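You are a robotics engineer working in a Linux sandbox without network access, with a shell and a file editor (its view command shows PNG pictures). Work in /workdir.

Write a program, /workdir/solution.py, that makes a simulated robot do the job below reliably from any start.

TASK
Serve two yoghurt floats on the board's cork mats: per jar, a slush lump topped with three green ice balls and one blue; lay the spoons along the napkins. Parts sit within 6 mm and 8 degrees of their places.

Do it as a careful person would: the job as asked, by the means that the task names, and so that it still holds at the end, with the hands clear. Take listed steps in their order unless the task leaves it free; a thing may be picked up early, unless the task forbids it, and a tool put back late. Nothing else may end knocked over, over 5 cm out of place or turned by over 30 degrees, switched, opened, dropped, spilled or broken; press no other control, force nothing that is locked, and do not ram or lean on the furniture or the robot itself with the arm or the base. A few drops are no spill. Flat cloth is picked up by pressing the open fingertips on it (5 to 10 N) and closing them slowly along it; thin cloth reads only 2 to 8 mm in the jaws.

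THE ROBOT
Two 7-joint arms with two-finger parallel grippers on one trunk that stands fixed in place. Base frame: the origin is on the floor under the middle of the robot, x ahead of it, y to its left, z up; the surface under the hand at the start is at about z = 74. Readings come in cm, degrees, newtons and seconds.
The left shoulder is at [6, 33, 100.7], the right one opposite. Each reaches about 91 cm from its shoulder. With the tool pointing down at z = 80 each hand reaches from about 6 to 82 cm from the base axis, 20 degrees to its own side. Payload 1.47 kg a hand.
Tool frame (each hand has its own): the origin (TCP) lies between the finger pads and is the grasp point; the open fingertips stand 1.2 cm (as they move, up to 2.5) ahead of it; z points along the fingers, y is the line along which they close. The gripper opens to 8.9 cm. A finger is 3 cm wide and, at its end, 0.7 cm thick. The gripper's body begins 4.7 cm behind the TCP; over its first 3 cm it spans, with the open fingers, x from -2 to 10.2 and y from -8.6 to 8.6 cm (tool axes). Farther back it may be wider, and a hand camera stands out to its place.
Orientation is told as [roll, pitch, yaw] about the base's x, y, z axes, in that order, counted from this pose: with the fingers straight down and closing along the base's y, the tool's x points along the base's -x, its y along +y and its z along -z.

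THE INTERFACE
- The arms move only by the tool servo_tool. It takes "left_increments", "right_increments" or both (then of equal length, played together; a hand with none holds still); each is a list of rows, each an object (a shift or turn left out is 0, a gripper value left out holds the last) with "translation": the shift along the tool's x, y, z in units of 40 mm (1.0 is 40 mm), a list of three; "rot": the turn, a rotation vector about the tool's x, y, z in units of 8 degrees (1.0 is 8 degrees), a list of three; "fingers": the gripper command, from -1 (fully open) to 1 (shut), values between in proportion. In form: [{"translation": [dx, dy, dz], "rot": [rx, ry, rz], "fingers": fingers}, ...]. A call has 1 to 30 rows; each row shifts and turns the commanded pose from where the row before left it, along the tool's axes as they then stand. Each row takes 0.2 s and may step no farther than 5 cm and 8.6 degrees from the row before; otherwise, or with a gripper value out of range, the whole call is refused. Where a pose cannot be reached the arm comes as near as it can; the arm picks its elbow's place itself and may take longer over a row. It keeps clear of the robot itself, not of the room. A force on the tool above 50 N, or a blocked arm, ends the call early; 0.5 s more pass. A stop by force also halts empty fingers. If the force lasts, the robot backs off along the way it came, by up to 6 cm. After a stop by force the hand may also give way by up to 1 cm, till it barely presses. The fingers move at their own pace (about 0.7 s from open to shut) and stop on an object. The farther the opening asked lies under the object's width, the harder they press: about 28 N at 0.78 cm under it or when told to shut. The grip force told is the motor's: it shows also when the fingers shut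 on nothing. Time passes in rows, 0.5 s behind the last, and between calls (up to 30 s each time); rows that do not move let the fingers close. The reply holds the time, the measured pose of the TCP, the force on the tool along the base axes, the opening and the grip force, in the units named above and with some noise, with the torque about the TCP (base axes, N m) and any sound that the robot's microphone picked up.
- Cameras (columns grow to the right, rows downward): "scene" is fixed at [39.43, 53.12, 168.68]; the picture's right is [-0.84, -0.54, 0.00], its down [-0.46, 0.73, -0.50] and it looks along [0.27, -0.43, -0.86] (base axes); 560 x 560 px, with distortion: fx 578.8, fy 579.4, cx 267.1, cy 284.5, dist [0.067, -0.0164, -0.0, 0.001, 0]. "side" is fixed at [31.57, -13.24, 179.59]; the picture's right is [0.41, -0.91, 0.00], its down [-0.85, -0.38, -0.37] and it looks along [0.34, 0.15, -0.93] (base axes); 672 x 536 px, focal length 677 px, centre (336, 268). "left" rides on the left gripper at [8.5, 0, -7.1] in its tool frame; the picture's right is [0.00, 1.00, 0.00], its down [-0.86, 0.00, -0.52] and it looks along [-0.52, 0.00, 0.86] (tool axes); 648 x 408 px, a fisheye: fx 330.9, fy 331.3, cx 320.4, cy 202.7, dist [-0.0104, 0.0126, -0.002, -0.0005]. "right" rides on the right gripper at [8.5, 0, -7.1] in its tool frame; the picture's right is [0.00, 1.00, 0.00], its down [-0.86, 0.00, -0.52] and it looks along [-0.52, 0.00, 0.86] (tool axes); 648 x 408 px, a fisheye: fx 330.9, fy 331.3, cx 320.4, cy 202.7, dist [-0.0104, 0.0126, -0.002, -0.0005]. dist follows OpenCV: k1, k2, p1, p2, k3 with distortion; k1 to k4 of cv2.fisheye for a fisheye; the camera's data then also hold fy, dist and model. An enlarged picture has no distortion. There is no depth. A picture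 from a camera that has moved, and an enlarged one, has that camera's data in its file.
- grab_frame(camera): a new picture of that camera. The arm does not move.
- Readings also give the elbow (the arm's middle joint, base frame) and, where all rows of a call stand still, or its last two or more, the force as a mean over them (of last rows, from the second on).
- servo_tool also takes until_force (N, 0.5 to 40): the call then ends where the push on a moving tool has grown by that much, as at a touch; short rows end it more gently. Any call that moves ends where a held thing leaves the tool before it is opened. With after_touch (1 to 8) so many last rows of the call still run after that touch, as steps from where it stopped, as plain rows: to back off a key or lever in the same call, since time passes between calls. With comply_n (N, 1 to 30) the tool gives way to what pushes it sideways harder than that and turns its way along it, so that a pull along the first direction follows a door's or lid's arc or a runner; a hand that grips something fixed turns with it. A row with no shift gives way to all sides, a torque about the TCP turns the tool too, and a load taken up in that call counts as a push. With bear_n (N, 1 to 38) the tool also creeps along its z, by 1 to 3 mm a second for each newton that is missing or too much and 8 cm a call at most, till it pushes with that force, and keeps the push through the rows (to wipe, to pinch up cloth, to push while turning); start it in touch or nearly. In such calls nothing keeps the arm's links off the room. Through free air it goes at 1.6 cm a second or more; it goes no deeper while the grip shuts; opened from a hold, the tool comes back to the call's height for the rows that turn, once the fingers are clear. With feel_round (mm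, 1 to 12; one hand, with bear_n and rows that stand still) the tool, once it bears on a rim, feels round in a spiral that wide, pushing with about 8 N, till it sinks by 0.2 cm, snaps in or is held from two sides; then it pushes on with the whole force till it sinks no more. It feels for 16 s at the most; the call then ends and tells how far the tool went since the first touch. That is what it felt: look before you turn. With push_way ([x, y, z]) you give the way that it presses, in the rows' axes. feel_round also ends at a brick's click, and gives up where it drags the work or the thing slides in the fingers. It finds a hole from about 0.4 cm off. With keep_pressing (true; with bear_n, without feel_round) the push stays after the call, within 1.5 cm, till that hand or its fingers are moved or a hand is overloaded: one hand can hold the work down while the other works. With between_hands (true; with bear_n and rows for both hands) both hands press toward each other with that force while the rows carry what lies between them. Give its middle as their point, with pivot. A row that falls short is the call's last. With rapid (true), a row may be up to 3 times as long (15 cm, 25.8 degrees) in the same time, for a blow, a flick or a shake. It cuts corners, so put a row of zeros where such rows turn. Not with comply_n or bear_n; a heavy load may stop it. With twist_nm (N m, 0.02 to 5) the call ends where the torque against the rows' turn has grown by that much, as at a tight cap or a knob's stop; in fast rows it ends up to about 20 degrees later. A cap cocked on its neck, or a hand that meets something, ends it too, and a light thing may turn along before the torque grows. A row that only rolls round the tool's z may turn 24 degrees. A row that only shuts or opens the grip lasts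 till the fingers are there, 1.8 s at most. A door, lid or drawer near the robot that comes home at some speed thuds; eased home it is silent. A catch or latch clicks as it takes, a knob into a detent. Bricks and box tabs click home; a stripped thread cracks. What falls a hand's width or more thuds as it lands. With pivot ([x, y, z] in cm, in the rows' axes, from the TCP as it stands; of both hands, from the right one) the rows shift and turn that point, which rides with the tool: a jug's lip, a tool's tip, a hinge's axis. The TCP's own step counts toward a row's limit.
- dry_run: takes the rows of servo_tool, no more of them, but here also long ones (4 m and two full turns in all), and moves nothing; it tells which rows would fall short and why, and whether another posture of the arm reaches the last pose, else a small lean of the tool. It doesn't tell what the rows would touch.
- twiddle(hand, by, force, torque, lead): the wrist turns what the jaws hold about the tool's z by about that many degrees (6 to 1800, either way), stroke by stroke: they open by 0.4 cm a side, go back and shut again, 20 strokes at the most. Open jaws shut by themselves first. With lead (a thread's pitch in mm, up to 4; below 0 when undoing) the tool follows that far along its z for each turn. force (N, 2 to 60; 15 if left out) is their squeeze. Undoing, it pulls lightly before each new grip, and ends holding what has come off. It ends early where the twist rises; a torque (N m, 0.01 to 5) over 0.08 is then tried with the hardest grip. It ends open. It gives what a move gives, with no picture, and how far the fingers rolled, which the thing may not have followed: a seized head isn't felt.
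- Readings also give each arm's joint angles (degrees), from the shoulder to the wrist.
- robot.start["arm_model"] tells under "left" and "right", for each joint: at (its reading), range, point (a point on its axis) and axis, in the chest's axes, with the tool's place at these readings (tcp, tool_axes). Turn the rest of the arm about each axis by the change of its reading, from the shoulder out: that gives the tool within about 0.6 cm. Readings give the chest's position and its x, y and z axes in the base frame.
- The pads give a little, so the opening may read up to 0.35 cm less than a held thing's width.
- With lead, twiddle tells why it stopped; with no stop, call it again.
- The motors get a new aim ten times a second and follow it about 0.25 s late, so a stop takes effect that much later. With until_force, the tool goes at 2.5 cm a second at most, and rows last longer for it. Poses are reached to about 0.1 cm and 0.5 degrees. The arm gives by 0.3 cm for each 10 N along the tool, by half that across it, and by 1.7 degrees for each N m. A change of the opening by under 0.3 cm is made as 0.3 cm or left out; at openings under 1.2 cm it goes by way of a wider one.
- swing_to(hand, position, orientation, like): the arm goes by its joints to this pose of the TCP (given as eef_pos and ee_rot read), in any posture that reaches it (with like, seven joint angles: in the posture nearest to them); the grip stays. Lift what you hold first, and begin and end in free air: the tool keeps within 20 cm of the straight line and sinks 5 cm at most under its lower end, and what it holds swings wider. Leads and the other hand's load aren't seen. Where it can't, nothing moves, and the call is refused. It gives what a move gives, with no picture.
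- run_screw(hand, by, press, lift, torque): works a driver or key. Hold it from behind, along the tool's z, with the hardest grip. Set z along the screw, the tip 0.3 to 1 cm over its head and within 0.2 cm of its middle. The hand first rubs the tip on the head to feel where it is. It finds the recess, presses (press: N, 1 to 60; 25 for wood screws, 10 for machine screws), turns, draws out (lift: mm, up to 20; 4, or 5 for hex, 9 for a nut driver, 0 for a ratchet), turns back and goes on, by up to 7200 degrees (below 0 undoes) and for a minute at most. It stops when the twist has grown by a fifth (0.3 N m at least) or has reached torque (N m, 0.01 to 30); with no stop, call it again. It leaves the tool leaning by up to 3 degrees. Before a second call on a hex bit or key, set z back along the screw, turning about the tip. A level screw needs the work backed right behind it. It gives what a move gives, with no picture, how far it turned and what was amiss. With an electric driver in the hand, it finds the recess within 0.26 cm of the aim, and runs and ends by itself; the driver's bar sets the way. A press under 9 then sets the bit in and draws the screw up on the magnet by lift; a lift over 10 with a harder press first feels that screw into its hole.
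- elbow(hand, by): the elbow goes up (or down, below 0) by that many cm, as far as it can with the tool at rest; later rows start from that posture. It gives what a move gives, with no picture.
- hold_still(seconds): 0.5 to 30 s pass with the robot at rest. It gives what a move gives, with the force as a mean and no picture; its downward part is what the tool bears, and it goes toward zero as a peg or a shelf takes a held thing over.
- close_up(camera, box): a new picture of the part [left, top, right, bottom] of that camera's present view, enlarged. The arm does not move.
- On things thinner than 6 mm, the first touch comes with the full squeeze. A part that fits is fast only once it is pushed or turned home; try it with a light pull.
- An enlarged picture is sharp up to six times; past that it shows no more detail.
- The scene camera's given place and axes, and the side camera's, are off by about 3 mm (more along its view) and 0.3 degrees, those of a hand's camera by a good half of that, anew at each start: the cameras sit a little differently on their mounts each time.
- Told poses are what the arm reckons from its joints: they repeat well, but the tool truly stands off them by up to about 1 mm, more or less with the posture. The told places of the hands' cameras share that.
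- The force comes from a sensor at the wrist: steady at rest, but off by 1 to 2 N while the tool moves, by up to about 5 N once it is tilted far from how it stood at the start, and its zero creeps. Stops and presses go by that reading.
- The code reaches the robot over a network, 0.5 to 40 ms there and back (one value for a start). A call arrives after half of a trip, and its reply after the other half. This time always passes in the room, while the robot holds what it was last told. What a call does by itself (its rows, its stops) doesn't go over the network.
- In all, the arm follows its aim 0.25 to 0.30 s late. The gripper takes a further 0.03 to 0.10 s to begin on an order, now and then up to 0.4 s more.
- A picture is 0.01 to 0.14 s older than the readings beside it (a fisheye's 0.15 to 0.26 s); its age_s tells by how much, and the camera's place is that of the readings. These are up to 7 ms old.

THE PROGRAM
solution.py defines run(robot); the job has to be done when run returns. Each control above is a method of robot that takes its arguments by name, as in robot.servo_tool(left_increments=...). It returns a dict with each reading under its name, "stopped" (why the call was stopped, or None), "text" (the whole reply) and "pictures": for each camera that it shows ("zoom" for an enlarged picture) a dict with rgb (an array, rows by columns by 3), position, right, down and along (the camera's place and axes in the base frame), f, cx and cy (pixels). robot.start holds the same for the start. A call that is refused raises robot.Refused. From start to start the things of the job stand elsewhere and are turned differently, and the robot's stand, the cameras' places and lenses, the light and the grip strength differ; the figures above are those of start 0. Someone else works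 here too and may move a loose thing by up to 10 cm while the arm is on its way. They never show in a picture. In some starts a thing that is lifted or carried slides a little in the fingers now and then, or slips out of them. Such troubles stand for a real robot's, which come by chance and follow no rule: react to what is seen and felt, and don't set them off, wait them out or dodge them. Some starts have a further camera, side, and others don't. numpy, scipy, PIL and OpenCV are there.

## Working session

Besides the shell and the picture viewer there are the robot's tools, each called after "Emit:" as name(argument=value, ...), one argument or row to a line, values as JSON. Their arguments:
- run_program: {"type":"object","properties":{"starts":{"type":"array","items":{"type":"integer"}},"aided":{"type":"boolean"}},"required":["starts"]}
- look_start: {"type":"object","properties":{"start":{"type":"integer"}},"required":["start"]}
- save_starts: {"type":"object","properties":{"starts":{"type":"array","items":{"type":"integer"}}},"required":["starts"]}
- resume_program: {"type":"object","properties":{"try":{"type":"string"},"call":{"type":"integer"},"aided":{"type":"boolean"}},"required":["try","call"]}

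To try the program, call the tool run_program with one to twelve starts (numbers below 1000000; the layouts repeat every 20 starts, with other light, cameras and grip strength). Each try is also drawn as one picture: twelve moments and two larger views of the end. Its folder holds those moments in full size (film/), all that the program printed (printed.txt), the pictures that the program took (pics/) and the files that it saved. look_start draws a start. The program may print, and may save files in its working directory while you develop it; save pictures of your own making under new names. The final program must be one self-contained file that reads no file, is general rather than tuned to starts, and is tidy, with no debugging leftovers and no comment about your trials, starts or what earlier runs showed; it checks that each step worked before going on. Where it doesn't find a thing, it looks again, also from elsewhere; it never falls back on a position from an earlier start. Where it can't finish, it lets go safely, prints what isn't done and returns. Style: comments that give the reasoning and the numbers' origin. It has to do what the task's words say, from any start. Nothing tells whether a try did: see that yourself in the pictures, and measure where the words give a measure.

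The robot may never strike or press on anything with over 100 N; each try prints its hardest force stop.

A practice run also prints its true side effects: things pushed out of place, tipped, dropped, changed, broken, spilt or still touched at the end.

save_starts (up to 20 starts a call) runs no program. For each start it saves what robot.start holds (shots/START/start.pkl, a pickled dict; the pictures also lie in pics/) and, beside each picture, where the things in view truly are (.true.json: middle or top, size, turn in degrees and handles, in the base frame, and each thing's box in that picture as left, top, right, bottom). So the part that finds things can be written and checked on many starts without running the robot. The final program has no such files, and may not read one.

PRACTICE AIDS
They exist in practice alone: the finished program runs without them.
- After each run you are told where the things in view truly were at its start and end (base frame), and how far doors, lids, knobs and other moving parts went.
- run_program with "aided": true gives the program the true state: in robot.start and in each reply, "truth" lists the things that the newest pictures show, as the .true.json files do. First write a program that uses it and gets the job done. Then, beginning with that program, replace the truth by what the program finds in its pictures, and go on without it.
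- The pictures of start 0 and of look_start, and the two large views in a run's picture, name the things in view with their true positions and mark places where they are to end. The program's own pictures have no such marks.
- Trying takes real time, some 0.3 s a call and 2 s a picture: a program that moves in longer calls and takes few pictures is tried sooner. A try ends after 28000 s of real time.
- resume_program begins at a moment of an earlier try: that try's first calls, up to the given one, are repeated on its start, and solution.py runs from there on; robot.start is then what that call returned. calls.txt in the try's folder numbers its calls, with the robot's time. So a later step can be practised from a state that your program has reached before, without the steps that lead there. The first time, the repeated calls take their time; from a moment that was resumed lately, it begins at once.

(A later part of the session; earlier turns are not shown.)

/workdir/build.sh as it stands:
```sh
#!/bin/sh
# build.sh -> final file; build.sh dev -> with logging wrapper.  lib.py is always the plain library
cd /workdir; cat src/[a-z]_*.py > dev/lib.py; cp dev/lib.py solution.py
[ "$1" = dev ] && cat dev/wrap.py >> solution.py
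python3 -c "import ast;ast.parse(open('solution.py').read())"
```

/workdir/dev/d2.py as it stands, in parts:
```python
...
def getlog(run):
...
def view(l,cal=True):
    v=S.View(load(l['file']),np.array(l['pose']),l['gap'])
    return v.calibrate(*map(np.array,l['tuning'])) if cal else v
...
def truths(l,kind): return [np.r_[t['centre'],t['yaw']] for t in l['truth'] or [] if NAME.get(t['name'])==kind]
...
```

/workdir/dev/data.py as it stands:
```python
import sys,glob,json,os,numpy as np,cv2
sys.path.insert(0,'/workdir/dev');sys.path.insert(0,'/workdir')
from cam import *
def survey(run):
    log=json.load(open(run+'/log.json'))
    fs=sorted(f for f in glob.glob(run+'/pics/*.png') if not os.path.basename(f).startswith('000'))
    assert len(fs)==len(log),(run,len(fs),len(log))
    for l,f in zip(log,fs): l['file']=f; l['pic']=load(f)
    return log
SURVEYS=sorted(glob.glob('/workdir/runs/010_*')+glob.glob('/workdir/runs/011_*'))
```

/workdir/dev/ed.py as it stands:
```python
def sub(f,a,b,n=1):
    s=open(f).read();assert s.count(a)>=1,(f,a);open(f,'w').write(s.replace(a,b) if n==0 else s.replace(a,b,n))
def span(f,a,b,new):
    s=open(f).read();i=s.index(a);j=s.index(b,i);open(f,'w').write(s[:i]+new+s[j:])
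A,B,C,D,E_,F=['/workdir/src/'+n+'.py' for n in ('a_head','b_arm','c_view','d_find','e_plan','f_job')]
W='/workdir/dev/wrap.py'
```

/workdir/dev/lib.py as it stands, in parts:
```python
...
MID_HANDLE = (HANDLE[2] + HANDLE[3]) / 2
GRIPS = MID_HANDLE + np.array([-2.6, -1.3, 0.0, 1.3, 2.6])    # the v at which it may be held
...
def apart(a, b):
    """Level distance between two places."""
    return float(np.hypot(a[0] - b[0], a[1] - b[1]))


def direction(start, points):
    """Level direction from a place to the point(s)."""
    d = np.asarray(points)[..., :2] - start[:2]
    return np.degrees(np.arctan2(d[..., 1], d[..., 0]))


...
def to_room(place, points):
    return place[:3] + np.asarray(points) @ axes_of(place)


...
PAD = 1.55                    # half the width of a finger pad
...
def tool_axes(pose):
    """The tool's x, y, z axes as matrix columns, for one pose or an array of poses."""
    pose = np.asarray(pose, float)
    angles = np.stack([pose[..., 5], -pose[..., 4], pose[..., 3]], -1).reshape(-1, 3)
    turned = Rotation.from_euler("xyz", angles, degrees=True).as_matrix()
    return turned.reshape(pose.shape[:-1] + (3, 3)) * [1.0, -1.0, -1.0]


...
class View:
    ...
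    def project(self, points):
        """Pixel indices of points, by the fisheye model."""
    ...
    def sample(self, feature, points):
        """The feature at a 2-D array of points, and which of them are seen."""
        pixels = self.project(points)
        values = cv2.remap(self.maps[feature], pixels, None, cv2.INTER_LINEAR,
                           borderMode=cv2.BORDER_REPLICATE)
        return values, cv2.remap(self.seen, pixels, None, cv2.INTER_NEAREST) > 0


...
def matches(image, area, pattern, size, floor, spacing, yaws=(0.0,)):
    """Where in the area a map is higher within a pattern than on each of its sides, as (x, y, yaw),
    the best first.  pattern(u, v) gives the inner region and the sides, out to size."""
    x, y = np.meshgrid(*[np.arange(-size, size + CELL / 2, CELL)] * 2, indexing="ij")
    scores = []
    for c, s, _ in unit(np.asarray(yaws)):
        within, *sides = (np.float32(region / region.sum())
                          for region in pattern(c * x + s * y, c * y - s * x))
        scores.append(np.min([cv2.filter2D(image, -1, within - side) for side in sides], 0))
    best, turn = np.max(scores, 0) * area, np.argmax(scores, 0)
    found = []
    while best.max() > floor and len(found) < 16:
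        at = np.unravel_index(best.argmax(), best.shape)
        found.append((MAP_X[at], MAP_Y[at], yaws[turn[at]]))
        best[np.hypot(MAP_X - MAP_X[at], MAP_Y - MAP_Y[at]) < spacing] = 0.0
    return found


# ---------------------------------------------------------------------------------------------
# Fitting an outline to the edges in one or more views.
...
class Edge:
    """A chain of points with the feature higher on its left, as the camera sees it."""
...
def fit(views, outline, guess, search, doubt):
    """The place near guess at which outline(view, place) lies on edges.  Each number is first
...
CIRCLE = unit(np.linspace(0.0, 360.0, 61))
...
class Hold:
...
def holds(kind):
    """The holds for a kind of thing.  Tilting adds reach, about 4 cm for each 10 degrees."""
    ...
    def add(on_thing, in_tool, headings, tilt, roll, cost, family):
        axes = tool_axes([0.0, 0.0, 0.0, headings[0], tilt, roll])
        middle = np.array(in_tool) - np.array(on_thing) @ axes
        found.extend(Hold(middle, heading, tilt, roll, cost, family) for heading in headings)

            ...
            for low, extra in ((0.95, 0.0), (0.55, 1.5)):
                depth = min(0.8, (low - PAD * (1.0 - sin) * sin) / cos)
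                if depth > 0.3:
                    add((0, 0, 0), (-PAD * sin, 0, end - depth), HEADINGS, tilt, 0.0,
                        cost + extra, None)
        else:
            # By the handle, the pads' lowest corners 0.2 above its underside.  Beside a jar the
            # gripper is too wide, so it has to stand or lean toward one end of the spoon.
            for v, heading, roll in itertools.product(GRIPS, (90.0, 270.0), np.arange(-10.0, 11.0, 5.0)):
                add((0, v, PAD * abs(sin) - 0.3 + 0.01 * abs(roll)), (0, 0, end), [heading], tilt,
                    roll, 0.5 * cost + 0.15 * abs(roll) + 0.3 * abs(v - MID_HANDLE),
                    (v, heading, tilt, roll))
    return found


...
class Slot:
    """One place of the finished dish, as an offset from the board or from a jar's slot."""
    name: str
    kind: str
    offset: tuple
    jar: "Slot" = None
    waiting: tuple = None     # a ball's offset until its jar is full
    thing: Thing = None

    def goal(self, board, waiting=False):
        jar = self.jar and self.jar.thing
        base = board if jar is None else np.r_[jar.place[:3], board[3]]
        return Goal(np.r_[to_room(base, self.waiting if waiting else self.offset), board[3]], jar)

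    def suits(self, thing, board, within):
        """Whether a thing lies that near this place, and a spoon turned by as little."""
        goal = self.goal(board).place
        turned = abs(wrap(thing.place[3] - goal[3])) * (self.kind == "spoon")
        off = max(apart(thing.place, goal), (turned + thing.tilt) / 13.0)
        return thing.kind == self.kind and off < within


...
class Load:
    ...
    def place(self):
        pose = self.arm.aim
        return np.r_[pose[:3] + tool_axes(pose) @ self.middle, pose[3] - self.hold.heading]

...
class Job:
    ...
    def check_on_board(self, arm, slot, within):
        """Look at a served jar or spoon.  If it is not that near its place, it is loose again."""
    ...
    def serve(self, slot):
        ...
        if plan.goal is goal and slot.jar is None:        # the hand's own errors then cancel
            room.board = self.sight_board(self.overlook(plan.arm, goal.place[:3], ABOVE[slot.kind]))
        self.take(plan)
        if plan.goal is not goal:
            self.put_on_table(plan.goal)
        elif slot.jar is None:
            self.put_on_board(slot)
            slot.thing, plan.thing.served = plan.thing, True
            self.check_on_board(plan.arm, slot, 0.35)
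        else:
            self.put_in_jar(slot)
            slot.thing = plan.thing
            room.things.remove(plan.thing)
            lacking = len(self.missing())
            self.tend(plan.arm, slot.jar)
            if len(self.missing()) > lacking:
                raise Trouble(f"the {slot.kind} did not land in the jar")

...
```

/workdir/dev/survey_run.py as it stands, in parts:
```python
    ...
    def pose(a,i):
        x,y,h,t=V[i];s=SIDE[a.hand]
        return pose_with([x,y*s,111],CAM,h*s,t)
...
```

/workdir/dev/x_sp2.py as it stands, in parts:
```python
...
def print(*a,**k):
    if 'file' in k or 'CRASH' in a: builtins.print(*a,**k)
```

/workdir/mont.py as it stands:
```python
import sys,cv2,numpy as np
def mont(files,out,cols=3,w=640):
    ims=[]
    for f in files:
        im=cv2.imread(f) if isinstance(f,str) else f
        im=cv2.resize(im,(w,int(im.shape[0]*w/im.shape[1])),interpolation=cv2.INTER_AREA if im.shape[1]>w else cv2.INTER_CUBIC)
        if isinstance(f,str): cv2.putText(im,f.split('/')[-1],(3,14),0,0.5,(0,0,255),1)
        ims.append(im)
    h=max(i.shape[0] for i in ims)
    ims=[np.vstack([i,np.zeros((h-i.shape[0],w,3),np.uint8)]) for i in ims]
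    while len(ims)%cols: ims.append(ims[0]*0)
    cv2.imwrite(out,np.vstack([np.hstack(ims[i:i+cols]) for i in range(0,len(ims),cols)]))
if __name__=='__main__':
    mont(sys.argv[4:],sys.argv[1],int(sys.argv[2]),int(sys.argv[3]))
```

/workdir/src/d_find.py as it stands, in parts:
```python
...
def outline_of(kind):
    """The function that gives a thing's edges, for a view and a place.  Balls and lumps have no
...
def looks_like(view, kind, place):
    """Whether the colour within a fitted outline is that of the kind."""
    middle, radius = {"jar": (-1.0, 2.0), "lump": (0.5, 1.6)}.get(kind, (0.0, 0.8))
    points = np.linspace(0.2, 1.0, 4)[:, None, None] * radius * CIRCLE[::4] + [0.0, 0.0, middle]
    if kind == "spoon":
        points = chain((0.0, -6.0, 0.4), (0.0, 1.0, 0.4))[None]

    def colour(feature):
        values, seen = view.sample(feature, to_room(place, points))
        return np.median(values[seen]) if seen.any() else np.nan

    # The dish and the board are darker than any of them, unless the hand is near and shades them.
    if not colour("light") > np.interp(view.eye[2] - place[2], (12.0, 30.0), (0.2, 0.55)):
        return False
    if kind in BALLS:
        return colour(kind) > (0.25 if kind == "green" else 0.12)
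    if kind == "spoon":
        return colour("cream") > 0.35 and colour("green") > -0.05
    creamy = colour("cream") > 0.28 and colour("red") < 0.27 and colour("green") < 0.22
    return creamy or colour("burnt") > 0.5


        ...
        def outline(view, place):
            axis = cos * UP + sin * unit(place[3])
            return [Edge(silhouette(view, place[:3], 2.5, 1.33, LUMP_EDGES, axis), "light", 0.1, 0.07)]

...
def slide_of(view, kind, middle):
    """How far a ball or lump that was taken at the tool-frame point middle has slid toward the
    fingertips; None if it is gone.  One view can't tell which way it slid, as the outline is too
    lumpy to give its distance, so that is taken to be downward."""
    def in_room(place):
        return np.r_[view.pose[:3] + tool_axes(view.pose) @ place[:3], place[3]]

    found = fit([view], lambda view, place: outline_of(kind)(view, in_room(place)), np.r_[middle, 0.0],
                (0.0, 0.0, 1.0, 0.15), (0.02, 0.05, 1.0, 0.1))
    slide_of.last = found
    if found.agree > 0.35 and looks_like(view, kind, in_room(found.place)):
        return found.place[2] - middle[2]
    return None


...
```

```bash
cd /workdir; sed -n 95,125p runs/046_start889/notes.txt | grep -E "plan|survey|took" | cut -c1-160; cat dev/show.py; cd dev; python3 - <<'EOF'
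from d2 import *
log=getlog('046_start889')
for i in (8,39,40,41,48):
    l=log[i];print(i,l['by'][:3],l['t'],np.round(l['pose']),[t['centre'] for t in l['truth'] if 'ball' in t['name'] and t['centre'][0]<42])
EOF
grep -n -B4 -A3 "does not show" ../runs/046_start937/notes.txt | cut -c1-200; grep -n -E "board \[|check" ../runs/046_start937/notes.txt | cut -c1-120 | tail -22
```

```text
[53 t619] plan green ball in jar 1 left [ 31.08 -21.41  75.2   -0.02] None 300.0 0.0 -0.0
[55 t640] took [ 31.05 -21.46  75.2   -0.  ] [-0.    0.    1.69] 2.28 0.3
[58 t683] plan green ball in jar 1 left [ 44.74 -18.56  75.2   -0.01] None 300.0 0.0 -0.0
[60 t698] took [ 44.72 -18.54  75.2   -0.  ] [0.02 0.   1.65] 2.32 0.2
[63 t738] plan green ball in jar 1 left [39.48 -9.78 75.2  -0.01] None 315.0 0.0 -0.0
"""show.py RUN:i,j,k ... : whole pictures (1-based note index) side by side"""
from d2 import *
ims=[]
for a in sys.argv[1:]:
    run,ks=a.split(':');log=getlog(run)
    for k in ks.split(','):
        l=log[int(k)-1];im=cv2.imread(l['file']);im=cv2.resize(im,(486,306))
        cv2.putText(im,f"{run[-4:]} {k} {l['by'][1][:9]}",(3,14),0,.5,(0,0,255),1);ims.append(im)
        print(run,k,l['by'][1:3],np.round(l['pose']),[(t['name'][:5],t['centre'],t['yaw'],t['tilt']) for t in l['truth'] if os.environ.get('K','spoon') in t['name']])
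while len(ims)%3: ims.append(ims[0]*0)
cv2.imwrite('/tmp/a.png',np.vstack([np.hstack(ims[i:i+3]) for i in range(0,len(ims),3)]))
8 ['look', 'overlook', 'serve'] None [ 57.  10.  90. -10.  16.  -0.] [[39.4, -9.7, 75.2], [31.0, -21.4, 75.2]]
39 ['look', 'overlook', 'look_into'] None [  63.   -1.   90. -110.   16.   -0.] [[39.4, -9.7, 75.2], [31.0, -21.4, 75.2]]
40 ['look', 'look_past_jars', 'take'] None [ 31. -21.  90. -60.   0.  -0.] [[39.4, -9.7, 75.2], [31.0, -21.4, 75.2]]
41 ['sweep', 'survey', 'survey'] None [ 38.  38. 102.   0.  18.  -0.] [[39.4, -9.7, 75.2], [31.0, -21.4, 75.2]]
48 ['sweep', 'survey', 'survey'] None [ 39.  13. 101. -10.  18.  -0.] [[39.4, -9.7, 75.2], [31.0, -21.4, 75.2]]
86-[46 t541] stock [-0.03  0.03] [-1.53  1.35] [1.08 1.65] [-1.38 -1.33] off 0.04 0.32 0.32 0.27 []
87-[46 t541] plan blue ball in jar 1 left [ 33.9  -27.86  75.2   -0.06] None 300.0 0.0 -0.0
88-[48 t563] took [ 33.91 -27.85  75.2   -0.06] [-0.1   0.    1.71] 2.27 0.5
89-[49 t570] inhand [-0.1   0.    1.71] None 0.37
90:TROUBLE the blue does not show between the fingers
91-[49 t570] clear 2.27 8.88 
92-[49 t583] down True [ 0.02 -0.05 -0.38 -0.1  -0.1   0.3 ]
93-[49 t583] release [ 33.98 -27.99  76.53 -60.1   -0.1    0.3 ] 2.27 0.5 [ 0.2 -0.5  0.4]
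464:[261 t2775] board [ 0.02  0.01  0.   -0.01] 0.72 0.55
466:[264 t2792] board [-0.04 -0.06  0.    0.04] 0.75 0.24
469:[265 t2806] board [-0.01  0.01  0.   -0.02] 0.73 0.54
470:[265 t2806] check spoon 2 [ 0.06 -0.06 -0.12 -7.03] 0.0
472:[266 t2817] board [ 0.   -0.    0.    0.01] 0.73 0.55
474:[269 t2835] board [ 0.05 -0.05  0.    0.08] 0.75 0.26
477:[270 t2849] board [ 0.07 -0.01  0.    0.06] 0.71 0.55
478:[270 t2849] check spoon 2 [-0.04  0.04 -0.13 -7.32] 0.0
480:[271 t2860] board [ 0.03 -0.    0.    0.02] 0.72 0.55
482:[274 t2877] board [-0.06 -0.02 -0.    0.02] 0.75 0.24
485:[275 t2891] board [-0.03  0.01  0.   -0.02] 0.72 0.54
486:[275 t2891] check spoon 2 [ 0.08  0.06 -0.13 -7.09] 0.0
488:[276 t2902] board [ 0.   -0.    0.    0.01] 0.72 0.54
490:[279 t2920] board [ 0.01 -0.   -0.    0.07] 0.74 0.25
493:[280 t2936] board [0.03 0.02 0.   0.05] 0.73 0.55
494:[280 t2936] check spoon 2 [-0.04 -0.05 -0.13 -6.32] 0.0
495:[281 t2940] board [-0.03 -0.03  0.   -0.02] 0.9 0.32
496:[281 t2940] check jar 1 [ 0.1   0.06 -0.13 -6.41] 0.0
511:[287 t3042] board [ 0.02  0.03 -0.01  0.02] 0.85 0.51
512:[287 t3042] check jar 2 [ 0.11  0.04 -0.13 -6.43] 0.0
575:[309 t3411] board [-0.04 -0.01 -0.    0.01] 0.88 0.44
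576:[309 t3411] check spoon 1 [-0.06  0.1  -0.12  0.  ] 0.0
```

```bash
cd /workdir; grep -n -E "check spoon|plan spoon|release|down" runs/046_start937/notes.txt | sed -n 17,36p | cut -c1-170; cd dev; python3 - <<'EOF'
from d2 import *
log=getlog('046_start937')
last=None
for i,l in enumerate(log):
    b=[t for t in l['truth'] if t['name']=='serving board']
    if b and (last is None or S.apart(b[0]['centre'],last)>.15): last=b[0]['centre'];print(i+1,l['by'][1:3],last,b[0]['yaw'])
ims=[cv2.imread(getlog(r)[i]['file']) for r,i in (('046_start889',40),('046_start937',48))]
cv2.imwrite('/tmp/a.png',np.hstack(ims))
l=getlog('046_start889')[40];v=view(l);g=np.array([31.08,-21.44,75.2,0])
f=S.fit([v],S.outline_of('green'),g,(.6,.6,0,0),(1,1,.2,.04));print(f,S.looks_like(v,'green',f.place))
l=log[48];v=view(l);print(S.slide_of(v,'blue',np.array(l['load'][1])),S.slide_of.last)
p=np.r_[v.pose[:3]+S.tool_axes(v.pose)@S.slide_of.last.place[:3],0];pts=np.linspace(.2,1,4)[:,None,None]*.8*S.CIRCLE[::4]
print({k:np.median(v.sample(k,S.to_room(p,pts))[0]) for k in ('light','blue','burnt')})
EOF
```

```text
215:[105 t1362] plan spoon 1 right [ 71.24 -31.    76.1  250.01] (-2.7249999999999996, 90.0, 24.0, 0.0) 90.0 24.0 -1.87
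219:[109 t1401] down True [ 0.06  0.04  0.01 -0.17 -0.1   0.3 ]
220:[109 t1401] release [ 61.77 -10.84  78.82  95.2   23.9    0.3 ] 1.07 20.7 [-0.8 -0.4  1.4]
222:[110 t1408] check spoon 1 [-0.05  0.13 -0.03  0.12] 0.0
223:[110 t1408] plan spoon 2 right [ 69.46 -35.88  76.1  249.99] (-2.7249999999999996, 90.0, 32.0, -10.0) 90.0 32.0 -6.56
227:[114 t1446] down True [-0.02  0.02  0.03  0.07  0.1   0.2 ]
228:[114 t1446] release [76.88 -9.62 79.   95.5  32.1  -9.8 ] 1.07 20.8 [-0.5 -0.5  2.3]
230:[115 t1454] check spoon 2 [-0.11  0.11 -0.04 -4.94] 0.0
231:[115 t1454] plan spoon 2 right [77.18 -5.58 76.2   0.46] (-2.7249999999999996, 90.0, 40.0, -10.0) 90.0 40.0 -8.46
235:[119 t1488] down True [ 0.03  0.04  0.02  0.22 -0.1   0.1 ]
236:[119 t1488] release [76.86 -9.92 78.91 95.6  39.9  -9.9 ] 1.12 21.7 [-0.5 -1.1  2.5]
238:[120 t1496] check spoon 2 [-0.13  0.05 -0.05 -6.41] 0.0
239:[120 t1496] plan spoon 2 right [77.23 -5.59 76.2  -0.9 ] (-2.7249999999999996, 90.0, 40.0, -10.0) 90.0 40.0 -8.38
243:[124 t1530] down True [ 0.02 -0.01 -0.01 -0.1   0.1  -0.2 ]
244:[124 t1530] release [ 76.95  -9.89  78.9   95.4   40.1  -10.2 ] 1.12 20.6 [-0.3 -0.7  2.4]
246:[125 t1539] check spoon 2 [ 0.01 -0.02 -0.06 -6.74] 0.0
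247:[125 t1539] plan spoon 2 right [77.36 -5.64 76.2  -1.23] (-2.7249999999999996, 90.0, 40.0, -10.0) 90.0 40.0 -8.3
251:[129 t1575] down True [ 0.04 -0.01 -0.01 -0.11  0.1   0.1 ]
252:[129 t1575] release [76.96 -9.86 78.91 95.4  40.1  -9.9 ] 1.12 21.2 [-0.2 -0.5  2.6]
254:[130 t1584] check spoon 2 [-0.01 -0.01 -0.06 -6.87] 0.0
1 ['survey', 'survey'] [64.3, -7.0, 74.9] 5.0
129 ['put_on_board', 'serve'] [64.5, -7.0, 74.9] 6.0
169 ['put_on_board', 'serve'] [64.7, -7.0, 74.9] 6.0
189 ['put_on_board', 'serve'] [64.9, -6.9, 74.9] 6.0
209 ['put_on_board', 'serve'] [65.1, -6.9, 74.9] 6.0
244 ['put_on_board', 'serve'] [65.3, -6.9, 74.9] 6.0
259 ['put_on_board', 'serve'] [65.5, -6.8, 74.9] 6.0
Fit(place=array([ 31.  , -21.46,  75.22,   0.02]), agree=np.float64(0.7666666666666667), weakest=np.float64(0.7666666666666667), cover=np.float64(1.0)) False
None Fit(place=array([-0.1 , -0.04,  0.86, -0.03]), agree=np.float64(0.37142857142857144), weakest=np.float64(0.37142857142857144), cover=np.float64(0.5833333333333334))
{'light': np.float32(0.39777765), 'blue': np.float32(0.088759646), 'burnt': np.float32(0.0)}
```

View /tmp/a.png

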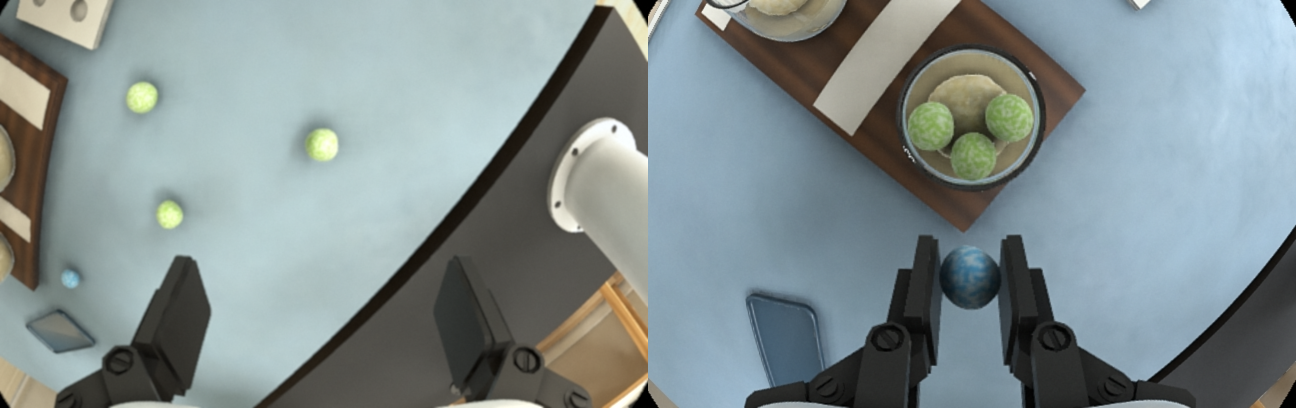

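```bash
cd /workdir && python3 - <<'EOF'
import sys;sys.path.insert(0,'dev')
from ed import *
span(E_,'            for v, heading, roll in itertools.product(GRIPS','    return found\n\n\nclass Room','''            for v, end_on, roll in itertools.product(GRIPS, (90.0, 270.0), np.arange(-10, 11, 5.0)):
                # Tilt and roll together turn the closing line, which has to be square to it.
                skew = direction(np.zeros(2), tool_axes([0.0, 0.0, 0.0, 90.0, tilt, roll])[:, 1])
                add((0, v, PAD * abs(sin) - 0.3 + 0.01 * abs(roll)), (0, 0, end), [end_on - skew],
                    tilt, roll, 0.5 * cost + 0.15 * abs(roll) + 0.3 * abs(v - MID_HANDLE),
                    (v, end_on, tilt, roll))
''')
EOF
./build.sh dev; cd dev; python3 -c "
import lib as S
print([(h.heading.round(1),h.tilt,h.roll) for h in S.holds('spoon') if h.tilt==40 and h.family[0]==S.GRIPS[2]][:5])"
cat > h1.py <<'EOF'
from d2 import *
import pickle
from multiprocessing import Pool
def one(run):
    out=[]
    try: log=getlog(run)
    except Exception: return out
    for i,l in enumerate(log):
        if l['load'] and l['load'][0] in S.BALLS and 'put_in_jar' in l['by']:
            v=view(l);kind=l['load'][0];m=np.array(l['load'][1]);R=S.tool_axes(v.pose)
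            T=[t for t in truths(l,kind) if t[2]>82.8]
            true=None if not T else ((T[0][:3]-v.pose[:3])@R-m)[2]
            room=lambda p:np.r_[v.pose[:3]+R@p[:3],p[3]];res=[]
            for feats in ((kind,),('light',),(kind,'light')):
                def o(view,p):
                    e=S.outline_of(kind)(view,room(p))[0]
                    return [e if f==kind else S.Edge(e.points,'light',.15,.03,'either') for f in feats]
                f=S.fit([v],o,np.r_[m,0],(0,0,1,.15),(.02,.05,1,.1));res+=[f.agree,f.place[2]-m[2]]
            pts=S.to_room(room(f.place),np.linspace(.2,1,4)[:,None,None]*.8*S.CIRCLE[::4])
            out.append((os.path.basename(run),i+1,kind,true,*res,np.median(v.sample(kind,pts)[0]),np.median(v.sample('light',pts)[0])))
    return out
if __name__=='__main__':
    R=sum(Pool(2).map(one,sorted(glob.glob('/workdir/runs/03[7]_*')+glob.glob('/workdir/runs/04[0-6]_*'))),[]);pickle.dump(R,open('/tmp/h1.pkl','wb'))
    for kind in S.BALLS:
        A=np.array([r[3:] for r in R if r[2]==kind and r[3] is not None],float);print(kind,len(A))
        for n,k in (('own',1),('light',3),('both',5)): print(' ',n,np.sort(A[:,k])[:6],'err',np.sort(np.abs(A[:,k+1]-A[:,0]))[-5:])
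        print('  colour',np.sort(A[:,7])[:6],'light',np.sort(A[:,8])[:3],'true',np.sort(A[:,0])[[0,1,-3,-2,-1]])
    for r in R:
        if r[3] is None: print(r[:3],np.array(r[4:]))
EOF
time python3 h1.py
```

```text
[(np.float64(96.5), np.float64(40.0), np.float64(-10.0)), (np.float64(93.2), np.float64(40.0), np.float64(-5.0)), (np.float64(90.0), np.float64(40.0), np.float64(0.0)), (np.float64(86.8), np.float64(40.0), np.float64(5.0)), (np.float64(83.5), np.float64(40.0), np.float64(10.0))]
green 211
  own [0.58 0.69 0.72 0.72 0.74 0.74] err [0.23 0.24 0.26 0.3  0.41]
  light [0.54 0.63 0.64 0.64 0.68 0.7 ] err [0.28 0.29 0.31 0.32 0.41]
  both [0.66 0.69 0.7  0.73 0.75 0.75] err [0.23 0.24 0.24 0.3  0.4 ]
  colour [0.42 0.43 0.44 0.44 0.44 0.45] light [0.27 0.32 0.32] true [-0.47 -0.15  0.1   0.12  0.14]
blue 71
  own [0.37 0.37 0.44 0.46 0.48 0.5 ] err [0.42 0.43 0.51 0.92 1.09]
  light [0.61 0.62 0.69 0.69 0.74 0.74] err [0.22 0.23 0.24 0.25 0.25]
  both [0.5  0.53 0.57 0.59 0.6  0.6 ] err [0.23 0.23 0.27 0.27 0.35]
  colour [0.15 0.15 0.16 0.16 0.17 0.17] light [0.33 0.36 0.36] true [-0.09 -0.04  0.1   0.11  0.16]
real	0m8.946s
user	0m16.121s
sys	0m0.518s
```

```bash
cd /workdir && python3 - <<'EOF'
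import sys;sys.path.insert(0,'dev')
from ed import *
span(D,'    found = fit([view], lambda view, place: outline_of(kind)(view, in_room','    slide_of.last','''    def outline(view, place):     # in the hand's shade its colour shows less than its brightness
        edge, = outline_of(kind)(view, in_room(place))
        return [edge, Edge(edge.points, "light", 0.15, edge.rough, "either")]

    found = fit([view], outline, np.r_[middle, 0.0], (0.0, 0.0, 1.0, 0.15), (0.02, 0.05, 1.0, 0.1))
''')
EOF
./build.sh dev; cd dev; cat > h2.py <<'EOF'
from d2 import *
from multiprocessing import Pool
def one(run):
    out=[]
    try: log=getlog(run)
    except Exception: return out
    for i,l in enumerate(log):
        if l['load'] and l['load'][0]=='lump' and 'put_in_jar' in l['by']:
            v=view(l);m=np.array(l['load'][1]);R=S.tool_axes(v.pose);T=[t for t in truths(l,'lump') if t[2]>82.8]
            s=S.slide_of(v,'lump',m)
            if T: out.append(('L',os.path.basename(run),i+1,((T[0][:3]-v.pose[:3])@R-m)[2],np.nan if s is None else s,S.slide_of.last.agree))
        if 'take' in l['by'] and not l['load']:
            v=view(l);tcp=v.pose[:3]
            for kind in S.BALLS:
                for t in truths(l,kind):
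                    if S.apart(t,tcp)<5 and t[2]<77:
                        pts=S.to_room(t,np.linspace(.2,1,4)[:,None,None]*.8*S.CIRCLE[::4])
                        out.append((kind,os.path.basename(run),i+1,*[np.median(v.sample(k,pts)[0]) for k in (kind,'light')],v.sample('burnt',pts)[0].mean(),*np.median(cv2.remap(v.rgb,v.project(pts),None,1).reshape(-1,3),0)))
    return out
if __name__=='__main__':
    R=sum(Pool(2).map(one,sorted(glob.glob('/workdir/runs/03[7]_*')+glob.glob('/workdir/runs/04[0-6]_*'))),[])
    for kind in S.BALLS:
        Q=sorted([r for r in R if r[0]==kind],key=lambda r:r[3]);print(kind,len(Q))
        for r in Q[:7]: print('  ',r[1:3],np.array(r[3:]))
    A=np.array([r[3:] for r in R if r[0]=='L']);print(len(A),np.sort(A[:,0])[[0,1,-3,-2,-1]],np.sort(np.abs(A[:,1]-A[:,0]))[-8:],np.sort(A[:,2])[:5])
EOF
time python3 h2.py
```

```text
green 446
   ('046_start889', 41) [  0.23   1.52   0.77 240.13 253.9  190.21]
   ('046_start889', 54) [  0.25   1.49   0.62 233.73 250.61 187.26]
   ('044_start568', 36) [  0.27   1.54   0.74 252.68 253.87 186.84]
   ('044_start505', 27) [  0.28   1.23   0.   193.1  206.15 153.21]
   ('037_start169', 44) [  0.28   1.5    0.64 236.91 252.98 184.52]
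   ('044_start505', 37) [  0.29   1.3    0.   203.36 219.39 162.92]
   ('037_start148', 62) [  0.3    1.49   0.58 234.17 251.77 182.91]
blue 163
   ('037_start274', 62) [-0.26  0.24  0.   40.57 37.36 31.64]
   ('046_start826', 45) [  0.17   1.     0.   116.73 156.47 176.72]
   ('044_start505', 55) [  0.18   1.37   0.   173.08 216.02 225.11]
   ('044_start337', 88) [  0.18   1.63   0.96 225.89 253.93 253.92]
   ('044_start337', 101) [  0.19   1.63   0.95 225.52 253.82 254.12]
   ('046_start889', 94) [  0.19   1.1    0.   142.72 174.93 178.36]
   ('044_start590', 132) [  0.19   0.92   0.   107.47 141.96 166.18]
74 [-0.96 -0.43  0.2   0.21  0.77] [0.2  0.21 0.24 0.28 0.28 0.31 0.33 0.35] [0.49 0.55 0.56 0.57 0.57]
real	0m33.654s
user	0m59.459s
sys	0m1.896s
```

```bash
cd /workdir && python3 - <<'EOF'
import sys;sys.path.insert(0,'dev')
from ed import *
sub(D,'(0.25 if kind == "green" else 0.12)','(0.19 if kind == "green" else 0.12)')
sub(F,'''    thing: Thing = None

    def goal''','''    thing: Thing = None
    tries: int = 0

    def goal''')
sub(F,'''            self.check_on_board(plan.arm, slot, 0.35)
''','''            slot.tries += 1       # 0.6 is allowed, and the pictures are good to about 0.1
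            self.check_on_board(plan.arm, slot, 0.35 if slot.tries < 3 else 0.5)
''')
EOF
./build.sh dev
```

```text
(no output)
```

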